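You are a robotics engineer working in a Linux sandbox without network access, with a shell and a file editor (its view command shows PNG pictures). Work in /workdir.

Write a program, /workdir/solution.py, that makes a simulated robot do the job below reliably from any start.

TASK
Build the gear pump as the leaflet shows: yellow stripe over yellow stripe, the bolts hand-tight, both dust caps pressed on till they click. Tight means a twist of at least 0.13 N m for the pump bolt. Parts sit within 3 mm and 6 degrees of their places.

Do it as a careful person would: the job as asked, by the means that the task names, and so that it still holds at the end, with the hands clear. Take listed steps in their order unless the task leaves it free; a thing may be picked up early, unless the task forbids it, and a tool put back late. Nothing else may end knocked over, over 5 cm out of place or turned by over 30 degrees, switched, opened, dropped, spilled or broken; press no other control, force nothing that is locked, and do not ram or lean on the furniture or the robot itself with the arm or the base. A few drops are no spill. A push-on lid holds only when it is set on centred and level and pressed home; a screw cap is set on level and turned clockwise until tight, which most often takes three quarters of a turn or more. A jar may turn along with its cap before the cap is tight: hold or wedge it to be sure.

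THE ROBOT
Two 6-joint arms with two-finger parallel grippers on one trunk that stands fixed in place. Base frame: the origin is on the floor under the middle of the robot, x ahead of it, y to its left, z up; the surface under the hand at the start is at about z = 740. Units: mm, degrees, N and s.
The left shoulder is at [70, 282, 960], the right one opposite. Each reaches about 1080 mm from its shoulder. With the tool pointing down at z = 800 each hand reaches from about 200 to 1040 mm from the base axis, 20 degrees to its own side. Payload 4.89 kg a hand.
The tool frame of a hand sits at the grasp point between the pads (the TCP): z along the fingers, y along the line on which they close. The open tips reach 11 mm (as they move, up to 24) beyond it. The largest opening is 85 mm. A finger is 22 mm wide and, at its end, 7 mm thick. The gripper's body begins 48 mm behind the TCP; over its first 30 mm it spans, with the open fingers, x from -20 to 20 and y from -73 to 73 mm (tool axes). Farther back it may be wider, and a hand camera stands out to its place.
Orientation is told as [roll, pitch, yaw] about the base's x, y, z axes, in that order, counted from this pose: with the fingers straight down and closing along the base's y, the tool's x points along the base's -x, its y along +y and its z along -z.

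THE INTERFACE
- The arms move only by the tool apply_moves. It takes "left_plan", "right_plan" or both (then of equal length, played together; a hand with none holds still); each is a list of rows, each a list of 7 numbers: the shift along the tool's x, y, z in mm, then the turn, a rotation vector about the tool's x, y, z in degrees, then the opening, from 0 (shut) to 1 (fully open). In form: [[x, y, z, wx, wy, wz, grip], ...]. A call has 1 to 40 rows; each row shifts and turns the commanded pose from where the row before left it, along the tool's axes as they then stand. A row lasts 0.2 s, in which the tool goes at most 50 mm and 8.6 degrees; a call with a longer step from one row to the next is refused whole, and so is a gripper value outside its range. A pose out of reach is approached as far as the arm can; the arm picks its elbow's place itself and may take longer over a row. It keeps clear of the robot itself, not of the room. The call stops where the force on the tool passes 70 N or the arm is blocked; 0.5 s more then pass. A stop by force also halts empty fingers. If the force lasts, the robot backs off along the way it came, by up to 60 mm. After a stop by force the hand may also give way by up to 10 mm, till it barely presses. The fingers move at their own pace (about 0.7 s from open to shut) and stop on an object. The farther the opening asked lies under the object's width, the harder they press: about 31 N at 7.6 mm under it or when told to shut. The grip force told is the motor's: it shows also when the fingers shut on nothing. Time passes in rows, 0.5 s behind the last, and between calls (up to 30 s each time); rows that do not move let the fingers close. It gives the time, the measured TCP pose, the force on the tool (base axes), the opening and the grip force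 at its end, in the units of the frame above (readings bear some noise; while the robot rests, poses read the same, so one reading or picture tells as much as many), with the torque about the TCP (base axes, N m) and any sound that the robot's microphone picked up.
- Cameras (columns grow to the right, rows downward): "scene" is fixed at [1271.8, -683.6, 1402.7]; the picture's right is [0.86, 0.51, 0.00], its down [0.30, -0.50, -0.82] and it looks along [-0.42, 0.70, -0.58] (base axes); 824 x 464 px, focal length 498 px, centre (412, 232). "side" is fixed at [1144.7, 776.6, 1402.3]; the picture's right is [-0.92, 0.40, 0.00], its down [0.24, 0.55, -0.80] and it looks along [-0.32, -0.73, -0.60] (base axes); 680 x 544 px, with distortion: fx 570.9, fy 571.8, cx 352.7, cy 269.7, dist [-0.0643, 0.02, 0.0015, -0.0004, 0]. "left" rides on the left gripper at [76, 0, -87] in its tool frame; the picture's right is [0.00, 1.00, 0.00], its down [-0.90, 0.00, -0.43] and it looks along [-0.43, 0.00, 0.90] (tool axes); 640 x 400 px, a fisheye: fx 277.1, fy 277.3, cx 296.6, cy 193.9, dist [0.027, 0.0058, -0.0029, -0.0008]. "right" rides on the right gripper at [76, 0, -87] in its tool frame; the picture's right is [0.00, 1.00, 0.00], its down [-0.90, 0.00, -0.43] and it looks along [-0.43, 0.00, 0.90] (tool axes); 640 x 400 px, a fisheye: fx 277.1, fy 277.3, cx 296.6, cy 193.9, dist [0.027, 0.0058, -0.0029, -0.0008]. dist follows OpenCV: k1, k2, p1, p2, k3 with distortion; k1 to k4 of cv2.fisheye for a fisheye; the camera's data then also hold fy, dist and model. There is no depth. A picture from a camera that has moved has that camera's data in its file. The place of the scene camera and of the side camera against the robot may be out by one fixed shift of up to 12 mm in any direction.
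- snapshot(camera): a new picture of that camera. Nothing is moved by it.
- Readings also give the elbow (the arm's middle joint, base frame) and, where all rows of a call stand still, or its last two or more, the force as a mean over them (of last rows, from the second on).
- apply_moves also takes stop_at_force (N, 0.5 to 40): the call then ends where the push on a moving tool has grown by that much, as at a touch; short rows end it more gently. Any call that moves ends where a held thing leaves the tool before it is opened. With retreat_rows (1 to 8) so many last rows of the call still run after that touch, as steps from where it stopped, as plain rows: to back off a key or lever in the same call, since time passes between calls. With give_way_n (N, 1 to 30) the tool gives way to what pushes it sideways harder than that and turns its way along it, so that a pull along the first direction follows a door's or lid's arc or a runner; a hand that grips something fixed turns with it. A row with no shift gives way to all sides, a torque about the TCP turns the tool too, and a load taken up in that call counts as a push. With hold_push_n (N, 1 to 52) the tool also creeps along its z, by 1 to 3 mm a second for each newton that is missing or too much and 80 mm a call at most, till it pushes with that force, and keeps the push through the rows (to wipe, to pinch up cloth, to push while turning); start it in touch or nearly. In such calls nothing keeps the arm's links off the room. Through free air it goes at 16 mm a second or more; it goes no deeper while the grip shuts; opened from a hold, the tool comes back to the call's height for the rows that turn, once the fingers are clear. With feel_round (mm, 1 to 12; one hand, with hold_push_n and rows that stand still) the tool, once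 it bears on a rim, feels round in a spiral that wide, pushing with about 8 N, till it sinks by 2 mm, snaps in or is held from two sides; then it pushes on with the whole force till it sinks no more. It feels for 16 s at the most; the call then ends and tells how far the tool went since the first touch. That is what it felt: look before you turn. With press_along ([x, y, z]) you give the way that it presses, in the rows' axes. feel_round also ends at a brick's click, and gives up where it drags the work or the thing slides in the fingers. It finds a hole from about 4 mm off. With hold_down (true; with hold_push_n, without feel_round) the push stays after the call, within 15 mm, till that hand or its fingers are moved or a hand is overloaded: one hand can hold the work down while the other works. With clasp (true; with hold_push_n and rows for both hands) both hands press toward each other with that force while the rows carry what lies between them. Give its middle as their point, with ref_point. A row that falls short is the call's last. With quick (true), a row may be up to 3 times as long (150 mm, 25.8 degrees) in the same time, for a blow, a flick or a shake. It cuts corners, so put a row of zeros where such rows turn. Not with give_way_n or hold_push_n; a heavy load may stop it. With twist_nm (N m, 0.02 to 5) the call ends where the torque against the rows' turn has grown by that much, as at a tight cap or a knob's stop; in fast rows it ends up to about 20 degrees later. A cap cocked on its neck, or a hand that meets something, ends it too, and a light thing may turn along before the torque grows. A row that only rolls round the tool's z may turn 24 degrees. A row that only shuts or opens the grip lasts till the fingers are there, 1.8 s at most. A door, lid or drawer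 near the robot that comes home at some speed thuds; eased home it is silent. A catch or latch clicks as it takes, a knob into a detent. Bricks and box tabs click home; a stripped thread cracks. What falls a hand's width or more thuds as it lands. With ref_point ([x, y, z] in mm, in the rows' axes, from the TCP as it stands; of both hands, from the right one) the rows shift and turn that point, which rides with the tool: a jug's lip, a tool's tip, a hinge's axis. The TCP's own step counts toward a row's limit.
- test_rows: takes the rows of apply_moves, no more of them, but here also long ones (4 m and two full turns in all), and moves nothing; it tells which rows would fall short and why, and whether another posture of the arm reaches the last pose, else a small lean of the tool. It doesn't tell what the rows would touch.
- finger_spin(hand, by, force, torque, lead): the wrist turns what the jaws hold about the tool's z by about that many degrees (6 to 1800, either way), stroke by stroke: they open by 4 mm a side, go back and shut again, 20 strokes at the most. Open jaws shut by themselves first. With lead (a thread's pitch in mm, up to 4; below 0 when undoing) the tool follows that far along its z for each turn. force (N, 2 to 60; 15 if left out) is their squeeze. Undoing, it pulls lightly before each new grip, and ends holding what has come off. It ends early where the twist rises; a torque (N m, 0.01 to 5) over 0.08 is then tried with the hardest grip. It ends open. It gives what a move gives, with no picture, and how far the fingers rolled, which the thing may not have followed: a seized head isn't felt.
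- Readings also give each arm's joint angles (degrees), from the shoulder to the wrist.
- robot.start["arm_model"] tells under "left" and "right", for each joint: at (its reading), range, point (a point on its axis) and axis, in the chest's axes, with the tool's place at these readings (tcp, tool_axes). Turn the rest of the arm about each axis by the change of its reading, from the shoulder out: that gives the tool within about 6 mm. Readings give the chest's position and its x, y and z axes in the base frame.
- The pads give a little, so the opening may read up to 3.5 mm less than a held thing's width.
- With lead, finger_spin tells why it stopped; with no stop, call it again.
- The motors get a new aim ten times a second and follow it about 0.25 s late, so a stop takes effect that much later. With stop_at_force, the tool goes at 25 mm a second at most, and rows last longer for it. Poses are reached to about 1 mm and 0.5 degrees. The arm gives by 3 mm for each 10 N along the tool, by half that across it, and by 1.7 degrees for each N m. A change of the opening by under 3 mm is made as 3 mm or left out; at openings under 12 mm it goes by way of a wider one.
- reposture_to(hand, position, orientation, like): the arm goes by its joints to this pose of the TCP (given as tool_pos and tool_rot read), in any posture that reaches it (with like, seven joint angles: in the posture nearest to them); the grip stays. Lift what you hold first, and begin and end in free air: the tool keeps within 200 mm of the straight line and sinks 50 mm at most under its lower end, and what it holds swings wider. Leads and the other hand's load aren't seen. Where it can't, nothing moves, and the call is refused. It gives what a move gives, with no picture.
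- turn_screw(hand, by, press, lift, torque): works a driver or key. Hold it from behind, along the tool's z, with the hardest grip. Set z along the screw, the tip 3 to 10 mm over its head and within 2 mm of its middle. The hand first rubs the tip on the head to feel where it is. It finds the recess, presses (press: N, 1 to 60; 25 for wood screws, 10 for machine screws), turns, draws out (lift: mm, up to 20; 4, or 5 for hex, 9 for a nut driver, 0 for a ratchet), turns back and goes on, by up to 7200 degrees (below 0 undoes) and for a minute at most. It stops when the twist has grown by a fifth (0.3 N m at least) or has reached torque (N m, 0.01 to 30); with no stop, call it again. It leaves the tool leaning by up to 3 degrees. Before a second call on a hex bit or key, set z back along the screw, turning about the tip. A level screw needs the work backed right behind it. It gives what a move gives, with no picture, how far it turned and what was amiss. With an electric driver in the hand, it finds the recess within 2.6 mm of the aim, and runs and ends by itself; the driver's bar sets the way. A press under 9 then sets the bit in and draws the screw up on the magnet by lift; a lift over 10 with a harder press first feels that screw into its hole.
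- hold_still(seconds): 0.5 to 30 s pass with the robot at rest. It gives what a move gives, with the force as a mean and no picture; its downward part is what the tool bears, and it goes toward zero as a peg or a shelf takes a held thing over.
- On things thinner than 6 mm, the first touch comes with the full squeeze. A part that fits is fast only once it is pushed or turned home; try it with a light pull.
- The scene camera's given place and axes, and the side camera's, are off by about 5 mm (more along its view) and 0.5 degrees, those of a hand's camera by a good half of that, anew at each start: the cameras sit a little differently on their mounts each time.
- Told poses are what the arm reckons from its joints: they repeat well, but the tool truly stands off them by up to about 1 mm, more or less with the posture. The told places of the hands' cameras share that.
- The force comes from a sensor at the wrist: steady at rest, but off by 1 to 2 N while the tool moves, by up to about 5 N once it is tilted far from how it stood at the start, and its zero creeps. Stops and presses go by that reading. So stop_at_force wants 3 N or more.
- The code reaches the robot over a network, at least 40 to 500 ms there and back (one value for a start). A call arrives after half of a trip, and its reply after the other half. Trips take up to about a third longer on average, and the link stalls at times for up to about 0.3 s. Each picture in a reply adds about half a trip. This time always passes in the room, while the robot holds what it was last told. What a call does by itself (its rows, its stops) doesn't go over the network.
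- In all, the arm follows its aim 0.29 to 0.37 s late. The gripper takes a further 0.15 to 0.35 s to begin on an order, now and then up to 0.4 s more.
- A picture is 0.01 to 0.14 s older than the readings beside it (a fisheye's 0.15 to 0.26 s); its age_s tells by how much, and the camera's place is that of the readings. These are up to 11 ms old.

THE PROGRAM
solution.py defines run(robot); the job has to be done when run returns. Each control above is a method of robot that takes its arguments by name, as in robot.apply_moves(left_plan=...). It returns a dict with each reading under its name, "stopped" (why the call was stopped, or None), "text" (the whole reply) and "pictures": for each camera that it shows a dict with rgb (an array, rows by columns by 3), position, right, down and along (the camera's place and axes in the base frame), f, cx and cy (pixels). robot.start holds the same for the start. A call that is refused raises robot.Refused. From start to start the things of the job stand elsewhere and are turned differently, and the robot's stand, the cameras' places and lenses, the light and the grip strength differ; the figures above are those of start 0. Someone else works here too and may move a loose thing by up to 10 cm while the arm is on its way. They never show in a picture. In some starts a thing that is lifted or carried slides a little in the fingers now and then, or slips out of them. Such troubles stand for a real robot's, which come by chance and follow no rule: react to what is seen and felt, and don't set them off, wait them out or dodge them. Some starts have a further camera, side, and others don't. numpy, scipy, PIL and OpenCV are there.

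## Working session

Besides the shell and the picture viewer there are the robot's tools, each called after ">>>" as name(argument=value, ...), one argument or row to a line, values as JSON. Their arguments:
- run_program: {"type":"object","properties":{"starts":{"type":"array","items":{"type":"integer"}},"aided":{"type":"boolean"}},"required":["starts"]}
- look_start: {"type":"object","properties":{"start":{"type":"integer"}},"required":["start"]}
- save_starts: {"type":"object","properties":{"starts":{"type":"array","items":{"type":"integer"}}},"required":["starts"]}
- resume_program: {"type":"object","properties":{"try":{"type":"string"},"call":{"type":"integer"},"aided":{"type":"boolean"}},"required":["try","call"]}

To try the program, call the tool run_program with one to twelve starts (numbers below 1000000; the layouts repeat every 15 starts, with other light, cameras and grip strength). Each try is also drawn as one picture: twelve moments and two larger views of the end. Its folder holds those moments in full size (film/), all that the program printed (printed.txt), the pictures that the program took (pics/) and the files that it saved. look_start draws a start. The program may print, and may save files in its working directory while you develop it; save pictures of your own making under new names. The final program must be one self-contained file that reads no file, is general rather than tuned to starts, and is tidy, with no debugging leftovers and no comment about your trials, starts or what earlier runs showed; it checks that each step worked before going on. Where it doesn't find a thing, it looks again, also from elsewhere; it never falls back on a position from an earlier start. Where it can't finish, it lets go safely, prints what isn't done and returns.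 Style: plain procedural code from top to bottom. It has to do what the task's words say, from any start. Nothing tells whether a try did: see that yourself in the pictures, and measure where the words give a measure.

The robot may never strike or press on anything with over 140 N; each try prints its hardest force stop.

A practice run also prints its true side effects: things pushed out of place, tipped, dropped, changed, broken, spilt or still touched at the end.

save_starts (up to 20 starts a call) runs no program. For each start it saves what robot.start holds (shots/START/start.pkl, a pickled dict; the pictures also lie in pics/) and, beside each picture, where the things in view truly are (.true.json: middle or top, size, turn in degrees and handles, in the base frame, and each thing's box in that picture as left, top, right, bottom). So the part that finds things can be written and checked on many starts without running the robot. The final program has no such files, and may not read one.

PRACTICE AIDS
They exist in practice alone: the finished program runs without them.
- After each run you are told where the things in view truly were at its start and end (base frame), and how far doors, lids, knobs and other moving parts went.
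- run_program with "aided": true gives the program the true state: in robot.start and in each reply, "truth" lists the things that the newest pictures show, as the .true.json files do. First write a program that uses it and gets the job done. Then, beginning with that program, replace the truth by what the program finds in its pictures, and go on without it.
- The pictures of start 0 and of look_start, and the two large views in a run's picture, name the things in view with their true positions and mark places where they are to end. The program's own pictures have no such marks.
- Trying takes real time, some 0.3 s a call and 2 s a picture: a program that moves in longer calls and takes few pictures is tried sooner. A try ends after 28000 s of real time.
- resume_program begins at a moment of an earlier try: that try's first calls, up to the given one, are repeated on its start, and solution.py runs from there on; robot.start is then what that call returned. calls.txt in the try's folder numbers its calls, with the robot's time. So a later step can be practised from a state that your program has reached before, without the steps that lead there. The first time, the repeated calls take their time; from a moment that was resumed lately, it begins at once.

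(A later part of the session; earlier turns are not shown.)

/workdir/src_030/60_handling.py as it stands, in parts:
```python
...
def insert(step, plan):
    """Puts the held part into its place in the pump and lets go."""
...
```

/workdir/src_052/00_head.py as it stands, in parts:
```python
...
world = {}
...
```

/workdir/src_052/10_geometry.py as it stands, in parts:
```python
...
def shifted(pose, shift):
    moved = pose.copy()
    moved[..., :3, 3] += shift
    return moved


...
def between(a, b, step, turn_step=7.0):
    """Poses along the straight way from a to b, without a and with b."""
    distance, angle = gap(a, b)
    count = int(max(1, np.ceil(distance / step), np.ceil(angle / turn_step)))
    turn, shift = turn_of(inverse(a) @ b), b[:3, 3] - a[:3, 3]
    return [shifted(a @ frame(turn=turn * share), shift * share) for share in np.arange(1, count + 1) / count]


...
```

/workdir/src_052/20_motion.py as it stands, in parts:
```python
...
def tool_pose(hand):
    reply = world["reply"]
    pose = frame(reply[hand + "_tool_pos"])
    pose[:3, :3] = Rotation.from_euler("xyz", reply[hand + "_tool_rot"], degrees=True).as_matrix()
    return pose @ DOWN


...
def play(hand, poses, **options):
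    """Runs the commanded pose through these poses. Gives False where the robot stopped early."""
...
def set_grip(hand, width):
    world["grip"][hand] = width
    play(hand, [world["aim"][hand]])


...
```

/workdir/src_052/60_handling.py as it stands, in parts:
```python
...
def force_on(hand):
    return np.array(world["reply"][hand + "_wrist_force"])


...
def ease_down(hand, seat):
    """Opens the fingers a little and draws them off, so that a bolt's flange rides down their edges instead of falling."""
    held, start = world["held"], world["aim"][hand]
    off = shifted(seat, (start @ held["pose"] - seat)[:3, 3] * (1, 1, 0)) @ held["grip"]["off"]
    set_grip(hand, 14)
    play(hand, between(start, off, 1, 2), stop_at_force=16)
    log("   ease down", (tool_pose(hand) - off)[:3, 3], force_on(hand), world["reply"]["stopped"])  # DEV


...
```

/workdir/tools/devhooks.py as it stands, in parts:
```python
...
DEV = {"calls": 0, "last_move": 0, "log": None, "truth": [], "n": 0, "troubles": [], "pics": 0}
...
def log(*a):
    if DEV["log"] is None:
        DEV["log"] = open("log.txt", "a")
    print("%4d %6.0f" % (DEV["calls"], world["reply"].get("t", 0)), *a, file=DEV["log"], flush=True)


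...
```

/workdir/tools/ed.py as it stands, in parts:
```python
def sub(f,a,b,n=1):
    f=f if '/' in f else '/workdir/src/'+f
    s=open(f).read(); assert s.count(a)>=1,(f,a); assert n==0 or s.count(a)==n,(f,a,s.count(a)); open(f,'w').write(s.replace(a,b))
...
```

```bash
cd /workdir && for d in runs/052_*; do echo "== $d"; grep -h "ease down" $d/log.txt | cut -c1-170; done | head -80
```

```text
== runs/052_start167
 412    994    ease down [ 0.33  0.07 -0.46] [-3.5  2.  -1.9] None
 460   1208    ease down [-0.47  0.57 -0.75] [ 0.9  0.3 -1.2] None
 508   1425    ease down [-0.83 -0.31 -0.06] [-2.7  0.9 -1.5] None
 573   1677    ease down [-0.18 -1.26 -0.85] [ 0.9 -4.3  0.2] None
== runs/052_start168
 434    870    ease down [ 0.34 -0.62 -0.27] [-1.2  0.6 -0.7] None
 484   1070    ease down [-0.67  0.55 -0.49] [ 0.4  0.1 -0.5] None
 647   1622    ease down [-0.03 -0.56 -0.57] [-3.  0.  0.] None
== runs/052_start169
 394    770    ease down [ 0.15  0.2  -0.49] [0.9 0.5 0.1] None
 441    962    ease down [-0.58 -0.21  0.91] [ 0.9 -0.6 -1.4] None
 488   1156    ease down [ 0.08 -0.26 -0.69] [-0.4 -0.4 -1.3] None
 553   1392    ease down [0.34 1.43 0.21] [0.5 0.5 0.5] None
== runs/052_start170
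 405    834    ease down [0.1  0.27 0.38] [-2.1  1.6 -0.3] None
 453   1034    ease down [-0.1  -0.52  1.47] [-1.4 -1.5 -2.8] None
 504   1238    ease down [-0.44  0.33 -0.72] [-1.2 -0.3 -1.1] None
 568   1468    ease down [ 0.06  0.9  -1.02] [-0.9  1.1  0.5] None
== runs/052_start171
 416    842    ease down [ 0.21  0.06 -1.26] [ 0.2 -1.5 -1.2] None
 464   1043    ease down [-0.3   0.04 -0.97] [ 3.6  1.  -1.4] None
 527   1270    ease down [ 0.19  0.25 -0.37] [ 0.3  2.5 -2.6] None
 590   1500    ease down [1.49 0.09 0.83] [ 3.6 -0.4  0.7] None
== runs/052_start172
 419    847    ease down [ 0.12 -1.09 -0.15] [ 3.9  0.9 -0.8] None
 467   1051    ease down [-0.75  0.1  -0.15] [-4.4 -1.5 -0.3] None
 534   1296    ease down [ 0.12  0.22 -0.65] [-0.2  1.9 -1.9] None
 582   1498    ease down [-0.58 -0.61 -1.05] [ 1.  -0.3  0.1] None
== runs/052_start173
 503   1057    ease down [-0.01 -1.21 -0.87] [ 0.7 -0.7 -2.9] None
 551   1254    ease down [-0.16 -0.56 -0.31] [-0.1  0.8  0.9] None
 617   1490    ease down [ 0.09  0.87 -0.21] [1.  1.2 1.7] None
 728   1825    ease down [-0.15  0.45 -0.97] [ 1.3 -0.4 -2.1] None
== runs/052_start174
 422    885    ease down [-0.52  0.49 -1.64] [-0.6  0.8 -0.9] None
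 485   1123    ease down [-0.94  0.39 -0.74] [-2.6 -0.6 -0.3] None
 532   1328    ease down [0.11 0.45 1.36] [-0.4  1.3 -1. ] None
 595   1569    ease down [-0.95 -0.04  1.16] [-2.   0.9 -0.3] None
== runs/052_start175
 396    948    ease down [ 0.13 -0.44 -0.92] [-0.2  0.3  0.3] None
 446   1170    ease down [-0.4  -0.41 -1.82] [ 0.2 -1.6 -1.8] None
 512   1431    ease down [0.02 0.45 0.68] [-0.2  0.  -1.2] None
 580   1705    ease down [ 0.46  1.37 -0.75] [-3.1  0.6 -1.7] None
== runs/052_start176
 451    916    ease down [-0.14  0.1   1.14] [-1.2 -1.6 -1.6] None
 500   1119    ease down [-0.6  -0.33 -1.26] [-2.  -2.  -1.6] None
 550   1328    ease down [0.65 0.95 0.14] [ 0.4 -0.9 -1.9] None
 613   1557    ease down [-0.55 -0.29 -0.16] [-0.3 -2.  -1.1] None
== runs/052_start177
 402    805    ease down [-0.29  0.56 -0.95] [ 0.1  2.  -0.6] None
 450   1011    ease down [ 0.88 -0.82 -0.08] [0.6 2.2 1.7] None
 513   1244    ease down [-0.25  0.66 -0.58] [-0.4  0.2  1.9] None
 560   1446    ease down [-0.1   0.45 -0.88] [ 0.2 -1.2 -1.3] None
== runs/052_start178
 486   1254    ease down [-0.06 -1.57  0.07] [ 0.4 -2.2 -0.5] None
 536   1476    ease down [-0.32 -0.1  -0.33] [-1.1 -1.8  1.4] None
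 585   1699    ease down [-0.17  0.91  0.31] [0.  2.8 1.2] None
```

```bash
cd /workdir && for s in 168 175; do echo "== $s"; grep -n -B14 -A14 "hand is caught" runs/052_start$s/log.txt | grep -v "guess" | cut -c1-200 | head -60; done
```

```text
== 168
299- 531   1266    close in 55.0 lying [719.72  75.05 747.78] moved 0.8 0.7 true [720.  75. 747.] tilt 85
303- 534   1270    close in 22 lying [719.89  75.43 747.78] moved 0.8 0.7 true [720.  75. 747.] tilt 85
304- 536   1274    gripped 9.1 [ 0.  -0.3  0.8]
305- 538   1275    fit gripped [0.13 0.43 0.11] share 0.80
306- 538   1275    slip [ 0.18 -0.44  0.52] [-0.09 -0.    0.12]
307- 542   1286    in hand [-0.13 -0.02  0.   -0.06 -0.11] 0.84 wide [-0.06  0.04 -0.06 -0.82 -0.09] 0.81 width 9.1
308- 542   1286    true in hand: world [ 0.63 -0.12  0.01] tool [-0.03  0.64  0.02] tilt 0 
309- 545   1294    felt left -0.6 force [-0.4 -0.2 -0.2] moment [ 0.16  0.02 -0.05] off [-0.32  0.74] None
310- 547   1296    !! apply_moves stopped: stopped in row 10 (left hand): the held thing left the tool; the commanded pose is now the measured one heard: None [881.8, 164.5, 889.0]
311- 547   1298   TROUBLE the bolt has left the fingers @ place_part>move_part>fit>ease_down>play>play
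312- 548   1298    !! apply_moves stopped: stopped in row 5 (left hand): the held thing left the tool; the commanded pose is now the measured one heard: None [882.2, 164.6, 902.9]
313: 548   1300   TROUBLE the hand is caught @ recover>draw_back
314- 549   1301   plan bolt [882.43 203.36 747.78] lying fit left tilt 52 cost 3.0  [878.91 141.91 801.28]
315- 552   1312    not seen [882.43 203.36 747.78] true [879. 142. 840.]
319- 571   1343    found bolt upright 802.0 [878.52 141.81 839.28] axis [-0.  0.  1.] merit 0.45 share 0.79 True true [879. 142. 840.]
320- 573   1350    touch left over -0.2
321- 575   1353    spin tilt 0.0 [ 9.84 59.23 37.6  96.83 90.   -5.12]
322- 579   1398    spin [-0.51 -0.01 -1.96] 29.3 [-0.11, 0.0, -0.03] {'stopped': None, 't': 1397.6, 'fingers rolled': 600.0, 'strokes': 5}
323- 583   1442    spin [-0.31  0.39 -1.36] 25.8 [-0.11, 0.02, -0.03] {'stopped': None, 't': 1441.6, 'fingers rolled': 600.0, 'strokes': 5}
324- 587   1446    !! finger_spin stopped: the twist at the wrist rose to the torque asked for heard: None 
325- 587   1473    spin [-0.21 -0.11 -0.76] 25.8 [-0.06, 0.03, -0.02] {'stopped': 'the twist at the wrist rose to the torque asked for', 't': 1472.8, 'fingers rolled': 251.0, 'strokes': 4}
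326- 591   1482    touch left over -6.1
327- 596   1491    cover [ 0.1  -0.4  -0.11] [-0.02  0.02 -0.16] share 0.78
== 175
146- 272    639    close in 22 upright [651.3  -36.92 751.  ] moved 0.5 0.0 true [651. -37. 751.]
147- 274    645    gripped 58.0 [-2.4  1.7  0. ]
148- 276    646    fit gripped [0.01 0.27 0.  ] share 0.76
149- 276    646    slip [-0.2  -0.28  0.39] [ 0.08 -0.3  -0.22]
150- 280    656    in hand [ 0.   -0.07 -0.02  0.   -0.04] 0.83 wide [ 0.31 -0.37 -0.05 -0.21 -0.04] 0.82 width 58.0
151- 280    656    true in hand: world [ 0.1   0.03 -0.19] tool [-0.09 -0.1   0.17] tilt 0 
152- 283    667    felt left 22.3 force [-0.3  0.   0.3] moment [-0.07 -0.29  0.1 ] off [-0.29 -0.72] stopped in row 33 (left hand): the force on the tool changed by as much as was asked; the commande
153- 284    671    circle [-0.09 -1.02 25.26] [0.  0.1 2.3]
154- 286    674    felt left 22.0 force [0.4 0.1 0. ] moment [-0.12 -0.24  0.07] off [-0.19 -0.94] stopped in row 5 (left hand): the force on the tool changed by as much as was asked; the commanded po
155- 287    678    circle [-0.09 -0.94 24.86] [ 0.2 -0.1 -0.7]
156- 289    685    felt left 0.2 force [ 0.   0.2 -0.6] moment [-0.14 -0.28  0.09] off [-0.42  1.08] stopped in row 25 (left hand): the force on the tool changed by as much as was asked; the commanded
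157- 293    696    touch left over 0.1
158: 294    697   TROUBLE the hand is caught @ finish_part>finish_part>draw_back
159- 297    705    touch left over 0.6
160- 298    708 STEP 8 bushing cpu 60
161- 298    708   plan bushing [843.8 269.7 750. ] upright fit left tilt 20 cost 1.4  [840.19 115.51 832.14]
164- 301    715    close in 55.0 upright [844.12 269.09 750.  ] moved 0.7 0.0 true [844. 269. 750.]
167- 304    720    close in 22 upright [843.4  269.19 750.  ] moved 0.6 0.0 true [844. 269. 750.]
168- 306    725    gripped 19.6 [-1.8  0.8 -1.1]
169- 308    727    fit gripped [-0.05 -0.26 -0.02] share 0.80
170- 308    727    slip [-0.19 -0.14 -0.  ] [-0.27 -0.3  -0.09]
171- 312    735    in hand [-0.04  0.   -0.   -0.07 -0.17] 0.85 wide [-1.11  0.52 -0.1  -2.38 -0.16] 0.93 width 19.6
172- 312    735    true in hand: world [-0.51  0.17  0.11] tool [-0.12  0.52 -0.16] tilt 0 
```

View /workdir/runs/052_start167/film.png

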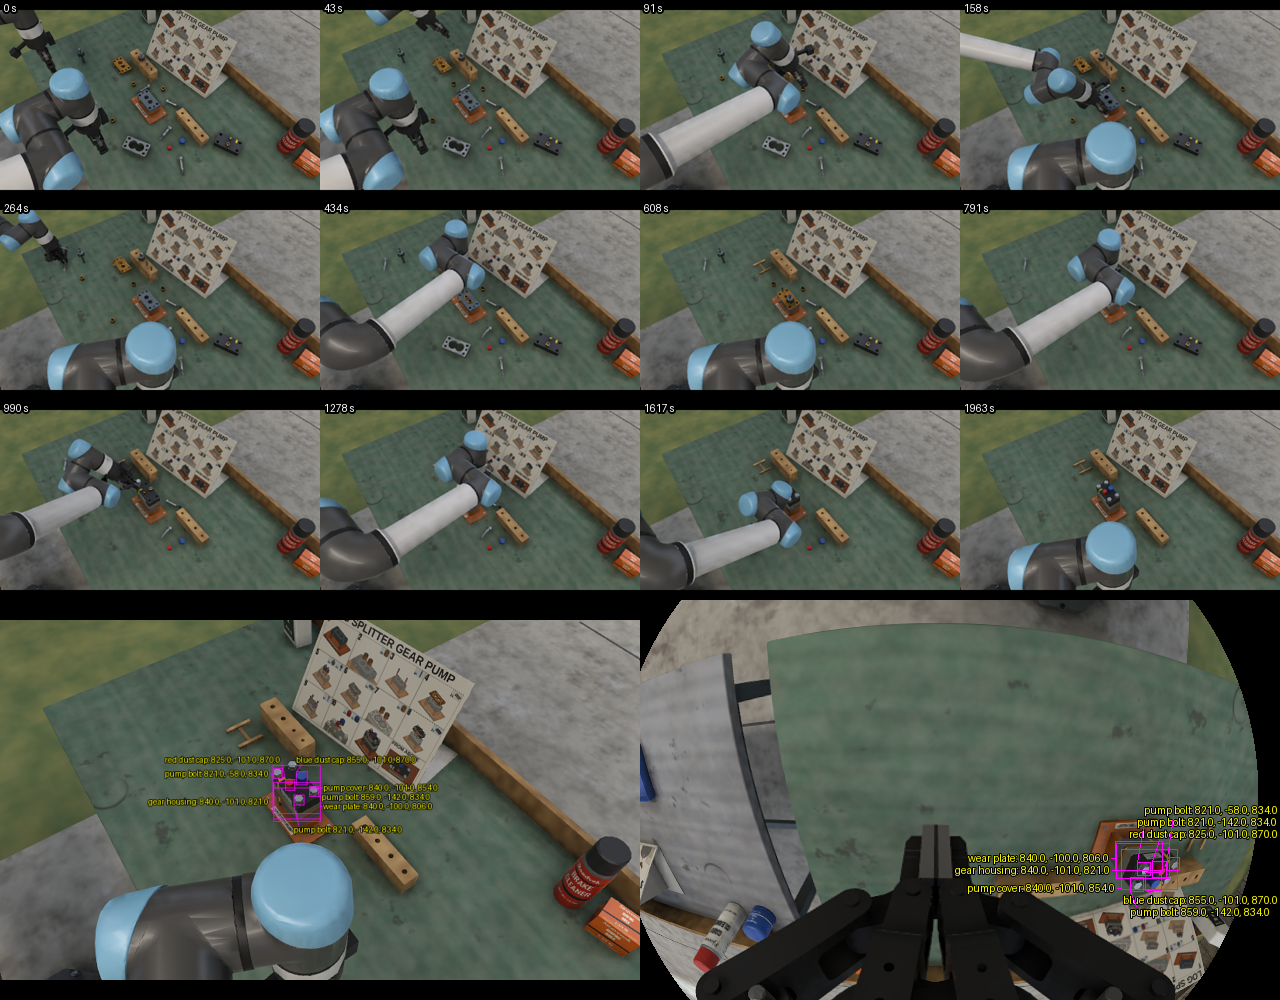

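```bash
cd /workdir && cat src/20_motion.py
```

```text
# ---------------------------------------------------------------- talking to the robot

def note(reply):
    world["reply"] = reply
    world["sounds"] += str(reply.get("heard", ""))
    return reply


def tool_pose(hand):
    reply = world["reply"]
    pose = frame(reply[hand + "_tool_pos"])
    pose[:3, :3] = Rotation.from_euler("xyz", reply[hand + "_tool_rot"], degrees=True).as_matrix()
    return pose @ DOWN


def opening(hand):
    return world["reply"][hand + "_width"]


def play(hand, poses, **options):
    """Runs the commanded pose through these poses. Gives False where the robot stopped early."""
    for first in range(0, len(poses), 40):
        way = np.array([world["aim"][hand], *poses[first:first + 40]])
        steps = inverse(way[:-1]) @ way[1:]
        rows = np.c_[steps[:, :3, 3], turn_of(steps), np.full(len(steps), min(world["grip"][hand] / 85, 1))]
        reply = note(world["robot"].apply_moves(**{hand + "_plan": rows.tolist()}, **options))
        world["aim"][hand], reached = way[-1], tool_pose(hand)
        if reply["stopped"] or "hold_push_n" in options:
            line = unit(way[-1, :3, 3] - way[0, :3, 3])
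            on_line = shifted(way[-1], line * ((reached - way[-1])[:3, 3] @ line))
            distance, angle = gap(on_line, reached)
            world["aim"][hand] = on_line if "stop_at_force" in options and distance < 1.5 and angle < 2 else reached
        if "blocked" in str(reply["stopped"]):
            raise Trouble("the arm was blocked")
        if "left the tool" in str(reply["stopped"]) and world["held"]:
            raise Trouble("the " + world["held"]["thing"]["kind"] + " has left the fingers")
        if reply["stopped"]:
            return False
    return True


def take_up_drift(hand):
    """In free air: draws the reckoned commanded pose toward the measured one."""
    aim, reached = world["aim"][hand], tool_pose(hand)
    distance, angle = gap(aim, reached)
    share = 1.0 if distance > 1.5 or angle > 1.2 else 0.4
    world["aim"][hand] = shifted(aim @ frame(turn=share * turn_of(inverse(aim) @ reached)), share * (reached - aim)[:3, 3])


def glide(hand, pose, step=15.0):
    """A straight move through free air."""
    if not play(hand, between(world["aim"][hand], pose, step)):
        raise Trouble("the arm was stopped on its way")
    take_up_drift(hand)


def feel(hand, pose, push, step=3.0):
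    """A straight move that ends at a touch. Gives the distance that is left."""
    start = world["aim"][hand]
    play(hand, between(start, pose, step), stop_at_force=push)
    return (pose - tool_pose(hand))[:3, 3] @ unit((pose - start)[:3, 3])


def press(hand, poses, push, **options):
    """Runs through these poses while pushing straight down."""
    play(hand, poses, hold_push_n=push, press_along=(-world["aim"][hand][2, :3]).tolist(), **options)


def set_grip(hand, width):
    world["grip"][hand] = width
    play(hand, [world["aim"][hand]])


def as_reckoned(hand, thing):
    """The two hands reckon the pump's place a little differently. Gives a thing where this hand has to expect it."""
    if thing["fitted"]:
        tightened = thing["kind"] == "bolt" and thing["fitted"] not in world["steps"]
        return dict(thing, pose=raised(seat_pose(hand, thing["fitted"]), -BOLT_TRAVEL * tightened))
    if thing["kind"] == "base" and hand in world["pump"]:
        return dict(thing, pose=raised(world["pump"][hand], min(BENCH - world["pump"][hand][2, 3], 0)))
    return thing


def obstacles(hand, *spared):
    """What this hand has to keep clear of, the other arm's resting place included."""
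    idle_arm = make_thing("arm", flat(400, -530 * SIDE[hand], 1060), [slab(None, 700, 300, 0, 450)])
    return [as_reckoned(hand, thing) for thing in others(world["held"] and world["held"]["thing"], *spared)] + [idle_arm]


def carried_balls(hand):
    """Balls that enclose the hand and what it holds."""
    held = world["held"]
    if not held:
        return np.vstack([hand_balls(opening(hand)), hand_balls(world["grip"][hand])])
    skin = carry(held["pose"], skin_of(held["thing"]["kind"]))
    return np.vstack([hand_balls(opening(hand)), np.c_[skin, np.zeros(len(skin))]])


def parking_pose(hand):
    return flat(600, 520 * SIDE[hand], 1090) @ DOWN


def route_to(hand, goal):
    """A free way to a pose, if need be straight up at first or by way of the hand's parking place."""
    start, balls, things = world["aim"][hand], carried_balls(hand), obstacles(hand)
    choices = [[start, goal], [start, parking_pose(hand), goal]]
    if np.isfinite(strain(hand, raised(start, 25)[None], opening(hand), things)[0]):
        choices.insert(1, [raised(start, 25), goal])
    for stops in choices:
        legs = [find_route(hand, a, b, balls, things, bool(world["held"])) for a, b in zip(stops, stops[1:])]
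        if all(leg is not None for leg in legs):
            return np.concatenate([[start, *between(start, stops[0], 3)], *legs])
    world["failed"].append(goal)
    raise Trouble("no free way for the arm")


def travel(hand, goal):
    """Takes the hand to a pose round everything, slowly at both ends. The other arm makes room first."""
    if world["busy"] not in (None, hand):
        park(world["busy"])
    world["busy"] = hand
    route = route_to(hand, goal)
    distance, angle = gap(route[:-1], route[1:])
    gone = np.cumsum(distance)
    pace, turn_pace = (18, 6) if world["held"] else (36, 7.5)
    rows = np.cumsum(np.maximum(distance / np.minimum(pace, 8 + 0.35 * np.minimum(gone, gone[-1] - gone)), angle / turn_pace))
    chosen = [route[0]] + [route[1:][rows <= row][-1] for row in np.arange(1, rows[-1]) if rows[0] <= row] + [goal]
    if not play(hand, [pose for a, b in zip(chosen, chosen[1:]) for pose in between(a, b, 48, 8.4)]):
        raise Trouble("the arm was stopped on its way")
    take_up_drift(hand)
    distance, angle = gap(world["aim"][hand], goal)
    if distance > 15 or angle > 8:
        raise Trouble("the arm fell short")
    if distance > 1.5 or angle > 1.2:
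        glide(hand, goal)


def park(hand):
    travel(hand, parking_pose(hand))
    world["busy"] = None


def failures_like(tools):
    """A cost for each tool pose that is like one which has failed."""
    return sum(1.5 * (sum(gap(tools.reshape(-1, 4, 4), tool)) < 25).reshape(tools.shape[:-2]) for tool in world["failed"])


def easiest(hand, poses, width, extra=0.0):
    """The tool pose that is least awkward and near at hand, with its cost."""
    with np.errstate(invalid="ignore"):
        far = np.nan_to_num(abs(joints_for(hand, poses) - joints_for(hand, world["aim"][hand])).max(1))
    cost = strain(hand, poses, width, obstacles(hand)) + far / 400 + failures_like(poses) + extra
    return poses[np.argmin(cost)], cost.min()


def look(hand):
    note(world["robot"].hold_still(seconds=0.5))
    picture = world["robot"].snapshot(camera=hand)["pictures"][hand]
    return make_view(hand, picture, tool_pose(hand), opening(hand))


def slant_of(poses, point):
    """The tangent of the angle from the vertical under which the hand's camera sees a point given in the tool's frame."""
    ray = poses[..., :3, :3] @ (np.array(point) - CAMERA_PLACE)
    return length(ray[..., :2]) / np.maximum(-ray[..., 2], 1)


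def viewpoint(hand, point, distance, views):
    """A tool pose for a steep look at a point, from farther off if need be and unlike these views, with its cost."""
    settings = np.array(list(itertools.product(range(0, 360, 15), (-55, -45, -35, -25, -12, 0, 15, 30), (0, 50, 110))))
    poses = np.array([shifted(pointing(yaw, tilt), point) @ frame((0, 0, -distance - more)) for yaw, tilt, more in settings])
    rays = unit(poses[:, :3, :3] @ CAMERA_PLACE + poses[:, :3, 3] - point)
    alike = sum(3 * np.maximum(1 - length(rays - unit(eye_of(view) - point)) / 0.7, 0) for view in views)
    return easiest(hand, poses, 85, slant_of(poses, (0, 0, distance)) ** 2 + alike + settings[:, 2] / 20)


def looks_at(point, distance, count, hands=SIDE):
    """Views of a point from unlike sides, each by whichever of these hands has the better one."""
    views = []
    for _ in range(count):
        pose, cost, hand = min(((*viewpoint(hand, point, distance, views), hand) for hand in hands),
                               key=lambda choice: choice[1] + 1.5 * (choice[2] != world["busy"]))
        if not np.isfinite(cost):
            raise Trouble("no place to look from")
        travel(hand, pose)
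        if world["grip"][hand] < 85:
            set_grip(hand, 85)
        views.append(look(hand))
    return views
```

```bash
cd /workdir && grep -n -B8 -A10 "TROUBLE" runs/052_start178/log.txt | grep -v "guess" | cut -c1-220 | head -50; echo; grep -h "!!" runs/052_*/log.txt | grep -v "twist at the wrist\|changed by as much\|heard: snap" | cut -c1-220; echo; sed -n 1,400p runs/052_start175/calls.txt | sed -n 290,298p | cut -c1-400
```

```text
243- 407    973    close in 22 lying [619.9  261.59 747.78] moved 0.6 0.0 true [829. -50. 747.] tilt 85
244- 409    978    gripped 9.3 [-1.5 -3.7  0.3]
245- 411    980    fit gripped [-0.17  0.17 -0.17] share 0.65
246- 411    980    slip [-0.67 -0.13 -0.15] [-0.11 -0.    0.01]
247- 415    990    in hand [ 0.13  0.01  0.01 -0.   -0.01] 0.74 wide [ 0.6  -0.31  0.46 -0.51 -0.  ] 0.72 width 9.3
248- 415    990    true in hand: world [   7.26 -191.64 -165.45] tool [  12.66 -147.26  205.68] tilt 85 
249- 418    999    felt left -0.4 force [-0.2  0.5  1.1] moment [-0.08 -0.18  0.01] off [ 0.14 -0.33] None
250- 420   1001    !! apply_moves stopped: stopped in row 5 (left hand): the held thing left the tool; the commanded pose is now the measured one heard: None [804.9, 154.7, 888.1]
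251: 420   1003   TROUBLE the bolt has left the fingers @ place_part>move_part>fit>ease_down>play>play
254- 440   1043    found bolt upright 802.0 [823.58 140.5  839.88] axis [ 0. -0.  1.] merit 0.38 share 0.73 True true [829. -50. 747.] tilt 85
255- 442   1051    touch left over 0.0
256- 444   1054    spin tilt 0.0 [ 10.54  49.26  56.43 105.69  90.    -4.61]
257- 448   1100    spin [-0.39 -0.1   0.23] 28.7 [-0.05, 0.02, 0.0] {'stopped': None, 't': 1100.4, 'fingers rolled': 600.0, 'strokes': 5}
258- 452   1148    spin [-0.29 -0.4  -1.37] 26.1 [-0.02, -0.04, -0.01] {'stopped': None, 't': 1147.9, 'fingers rolled': 600.0, 'strokes': 5}
259- 456   1154    !! finger_spin stopped: the twist at the wrist rose to the torque asked for heard: None 
260- 456   1180    spin [ 0.01 -0.4  -0.67] 26.1 [-0.03, -0.07, 0.01] {'stopped': 'the twist at the wrist rose to the torque asked for', 't': 1180.4, 'fingers rolled': 250.0, 'strokes': 4}
261- 460   1191    touch left over -6.7

 170    312    !! apply_moves stopped: stopped in row 2 (left hand): it sank and bears again, or is held from two sides; the commanded pose is now the measured one heard: None 
 547   1296    !! apply_moves stopped: stopped in row 10 (left hand): the held thing left the tool; the commanded pose is now the measured one heard: None [881.8, 164.5, 889.0]
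 548   1298    !! apply_moves stopped: stopped in row 5 (left hand): the held thing left the tool; the commanded pose is now the measured one heard: None [882.2, 164.6, 902.9]
 718   1851    !! apply_moves stopped: stopped in row 2 (left hand): it sank and bears again, or is held from two sides; the commanded pose is now the measured one heard: None 
 326    659    !! apply_moves stopped: stopped in row 2 (left hand): it sank and bears again, or is held from two sides; the commanded pose is now the measured one heard: None 
 640   1720    !! apply_moves stopped: stopped in row 2 (left hand): it sank and bears again, or is held from two sides; the commanded pose is now the measured one heard: None 
 145    294    !! apply_moves stopped: stopped in row 22 (right hand): the held thing left the tool; the commanded pose is now the measured one heard: None [868.0, -406.6, 830.6]
 362    735    !! apply_moves stopped: stopped in row 12 (right hand): the held thing left the tool; the commanded pose is now the measured one heard: thud [883.2, -128.0, 904.0]
 689   1739    !! apply_moves stopped: stopped in row 20 (right hand): the held thing left the tool; the commanded pose is now the measured one heard: None [786.1, -148.5, 868.7]
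 191    375    !! apply_moves stopped: stopped in row 2 (left hand): it sank and bears again, or is held from two sides; the commanded pose is now the measured one heard: None 
 210    418    !! apply_moves stopped: stopped in row 6 (right hand): the held thing left the tool; the commanded pose is now the measured one heard: None [794.7, -281.8, 840.3]
 123    274    !! apply_moves stopped: stopped in row 2 (left hand): it sank and bears again, or is held from two sides; the commanded pose is now the measured one heard: None 
 627   1913    !! apply_moves stopped: stopped in row 2 (left hand): it sank and bears again, or is held from two sides; the commanded pose is now the measured one heard: None 
 645   1961    !! apply_moves stopped: stopped in row 20 (left hand): the held thing left the tool; the commanded pose is now the measured one heard: None [932.3, 83.2, 858.9]
 184    368    !! apply_moves stopped: stopped in row 2 (right hand): it sank and bears again, or is held from two sides; the commanded pose is now the measured one heard: None 
 124    225    !! apply_moves stopped: stopped in row 2 (right hand): it sank and bears again, or is held from two sides; the commanded pose is now the measured one heard: None 
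 191    358    !! apply_moves stopped: stopped in row 2 (right hand): it sank and bears again, or is held from two sides; the commanded pose is now the measured one heard: None 
 420   1001    !! apply_moves stopped: stopped in row 5 (left hand): the held thing left the tool; the commanded pose is now the measured one heard: None [804.9, 154.7, 888.1]

290 686.8 s apply_moves
291 690.6 s apply_moves
292 692.5 s apply_moves
293 695.6 s apply_moves
294 697.1 s apply_moves
295 700.3 s apply_moves
296 702.1 s apply_moves
297 705.2 s apply_moves
298 708.1 s apply_moves
```

```bash
cd /workdir && python - <<'E'
import sys
sys.path.insert(0,'tools')
from ed import sub, swap
sub('20_motion.py', '''        if "left the tool" in str(reply["stopped"]) and world["held"]:
''', '''        if "left the tool" in str(reply["stopped"]) and world["held"] and world["grip"][hand] < world["held"]["grip"]["width"]:
''')
sub('60_handling.py', '''    held, start = world["held"], world["aim"][hand]
    off = shifted(seat, (start @ held["pose"] - seat)[:3, 3] * (1, 1, 0)) @ held["grip"]["off"]
    set_grip(hand, 14)
    play(hand, between(start, off, 1, 2), stop_at_force=16)
    log("   ease down", (tool_pose(hand) - off)[:3, 3], force_on(hand), world["reply"]["stopped"])  # DEV
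''', '''    held = world["held"]
    off = shifted(seat, (world["aim"][hand] @ held["pose"] - seat)[:3, 3] * (1, 1, 0)) @ held["grip"]["off"]
    set_grip(hand, 14)
    for _ in range(3):
        play(hand, between(world["aim"][hand], off, 1, 2), stop_at_force=16)
        log("   ease down", (tool_pose(hand) - off)[:3, 3], force_on(hand), world["reply"]["stopped"])  # DEV
        if "left the tool" not in str(world["reply"]["stopped"]):
            return
''')
E
for d in runs/052_*; do echo -n "$d: "; grep -A3 -h "ease down" $d/log.txt | grep "touch" | awk '{printf "%s ", $6}'; echo -n " | "; grep -h "touch" $d/log.txt | awk '{printf "%s ", $6}'; echo; done; grep -n '"off"\|"width"' src/50_grips.py | cut -c1-220
```

```text
runs/052_start167: -0.6 -0.7 -0.4 -0.7  | -0.0 -0.5 -0.4 -0.4 0.3 -0.4 -0.2 0.0 0.08] -0.4 -0.3 -0.5 -0.6 -6.6 -0.7 -6.6 -0.4 -6.6 -0.7 -6.7 -0.4 -0.3 
runs/052_start168: -0.3 -0.1 -0.1  | 0.2 0.3 3.32] 0.2 0.2 0.9 0.2 0.1 0.8 0.2 0.1 -0.0 -0.3 -6.2 -0.1 -6.1 -0.2 -6.1 -0.1 -6.2 0.1 3.34] 0.0 
runs/052_start169: -0.8 -0.5 -0.6 -0.1  | 0.3 -0.0 0.1 0.0 0.5 0.2 0.4 0.4 -0.0 0.2 -0.4 -0.8 -6.7 -0.5 -6.8 -0.6 -6.6 -0.1 -6.1 0.1 -0.4 
runs/052_start170: -0.3 -0.3 -0.2 -0.2  | 0.0 -0.2 -0.1 0.2 0.5 0.2 0.1 0.7 1.19] 0.1 0.1 -0.1 -0.3 -6.4 -0.3 -6.2 -0.2 -6.1 -0.2 -6.2 0.1 2.58] 0.0 
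runs/052_start171: -0.7 -0.4 -0.4 -0.7  | -0.1 -0.5 -0.2 -0.6 0.2 -0.3 -0.1 0.2 -0.2 -0.4 0.2 -0.7 -6.5 -0.4 -6.5 -0.4 -6.1 -0.7 -6.4 -0.2 -0.2 
runs/052_start172: -0.7 -0.8 -0.5 -0.7  | -0.4 -0.2 -0.3 -0.5 0.3 -0.4 -0.6 0.3 -0.5 -0.6 -0.3 -0.7 -6.8 -0.8 -6.8 -0.5 -6.7 -0.7 -6.7 -0.5 -0.3 
runs/052_start173: -0.3 -0.5 -0.5 -0.7  | -0.4 -0.1 -0.1 1.39] -0.2 0.1 -0.3 -0.0 0.5 -0.2 0.96] -0.0 -0.4 -0.3 -6.7 -0.5 -6.3 -0.5 -6.6 -0.7 -6.6 0.1 -0.3 
runs/052_start174: -0.1 -0.0 -0.1 -0.2  | -0.5 0.1 -0.0 -0.2 -0.0 0.6 0.2 0.0 0.7 -0.3 0.1 0.1 -0.1 -6.2 -0.0 -6.4 -0.1 -6.2 -0.2 -6.1 -0.1 0.1 
runs/052_start175: -0.3 -0.5 -0.4 -0.3  | -2.43] -0.1 -0.1 -0.0 -0.1 0.0 -0.1 9.49] 6.39] -0.0 0.1 0.6 -0.2 -0.2 -0.2 -0.3 -6.3 -0.5 -6.4 -0.4 -6.4 -0.3 -6.3 2.78] -0.1 -0.2 
runs/052_start176: -0.1 -0.4 -0.5 -0.5  | 0.2 -2.1 0.0 -0.1 -0.1 0.6 0.1 0.1 0.3 0.4 -0.1 -0.2 -0.1 -6.3 -0.4 -6.5 -0.5 -6.5 -0.5 -6.4 -0.1 -0.1 
runs/052_start177: -0.4 -0.2 -0.4 -0.1  | -1.44] 0.1 -0.3 -0.0 3.3 -0.3 0.4 0.0 0.1 0.7 -0.2 -0.0 0.0 -0.4 -6.5 -0.2 -6.4 -0.4 -6.2 -0.1 -6.3 0.0 -0.2 
runs/052_start178: -0.4 -0.4 -0.6  | -0.1 -0.2 -0.2 -0.2 0.4 0.1 0.0 0.6 -0.0 -0.1 0.1 0.0 -6.7 -0.4 -6.5 -0.4 -6.4 -0.6 -6.4 -0.2 -0.1 
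20:    return {"tool": tips_at(place, tilt, low, width, lead), "width": width, "open": width + spare, "release": width + spare,
151:    lift = deck + 2 - carry(grip["tool"], finger_balls(grip["width"])[0][:, :3])[:, 2].min() - step[1][2]
171:        if "off" in grips[0]:
172:            costs[:, apt] += 0.5 * tool_costs(hand, seats[:, None] @ np.array([grip["off"] for grip in grips])[apt], widths, things, [])
```

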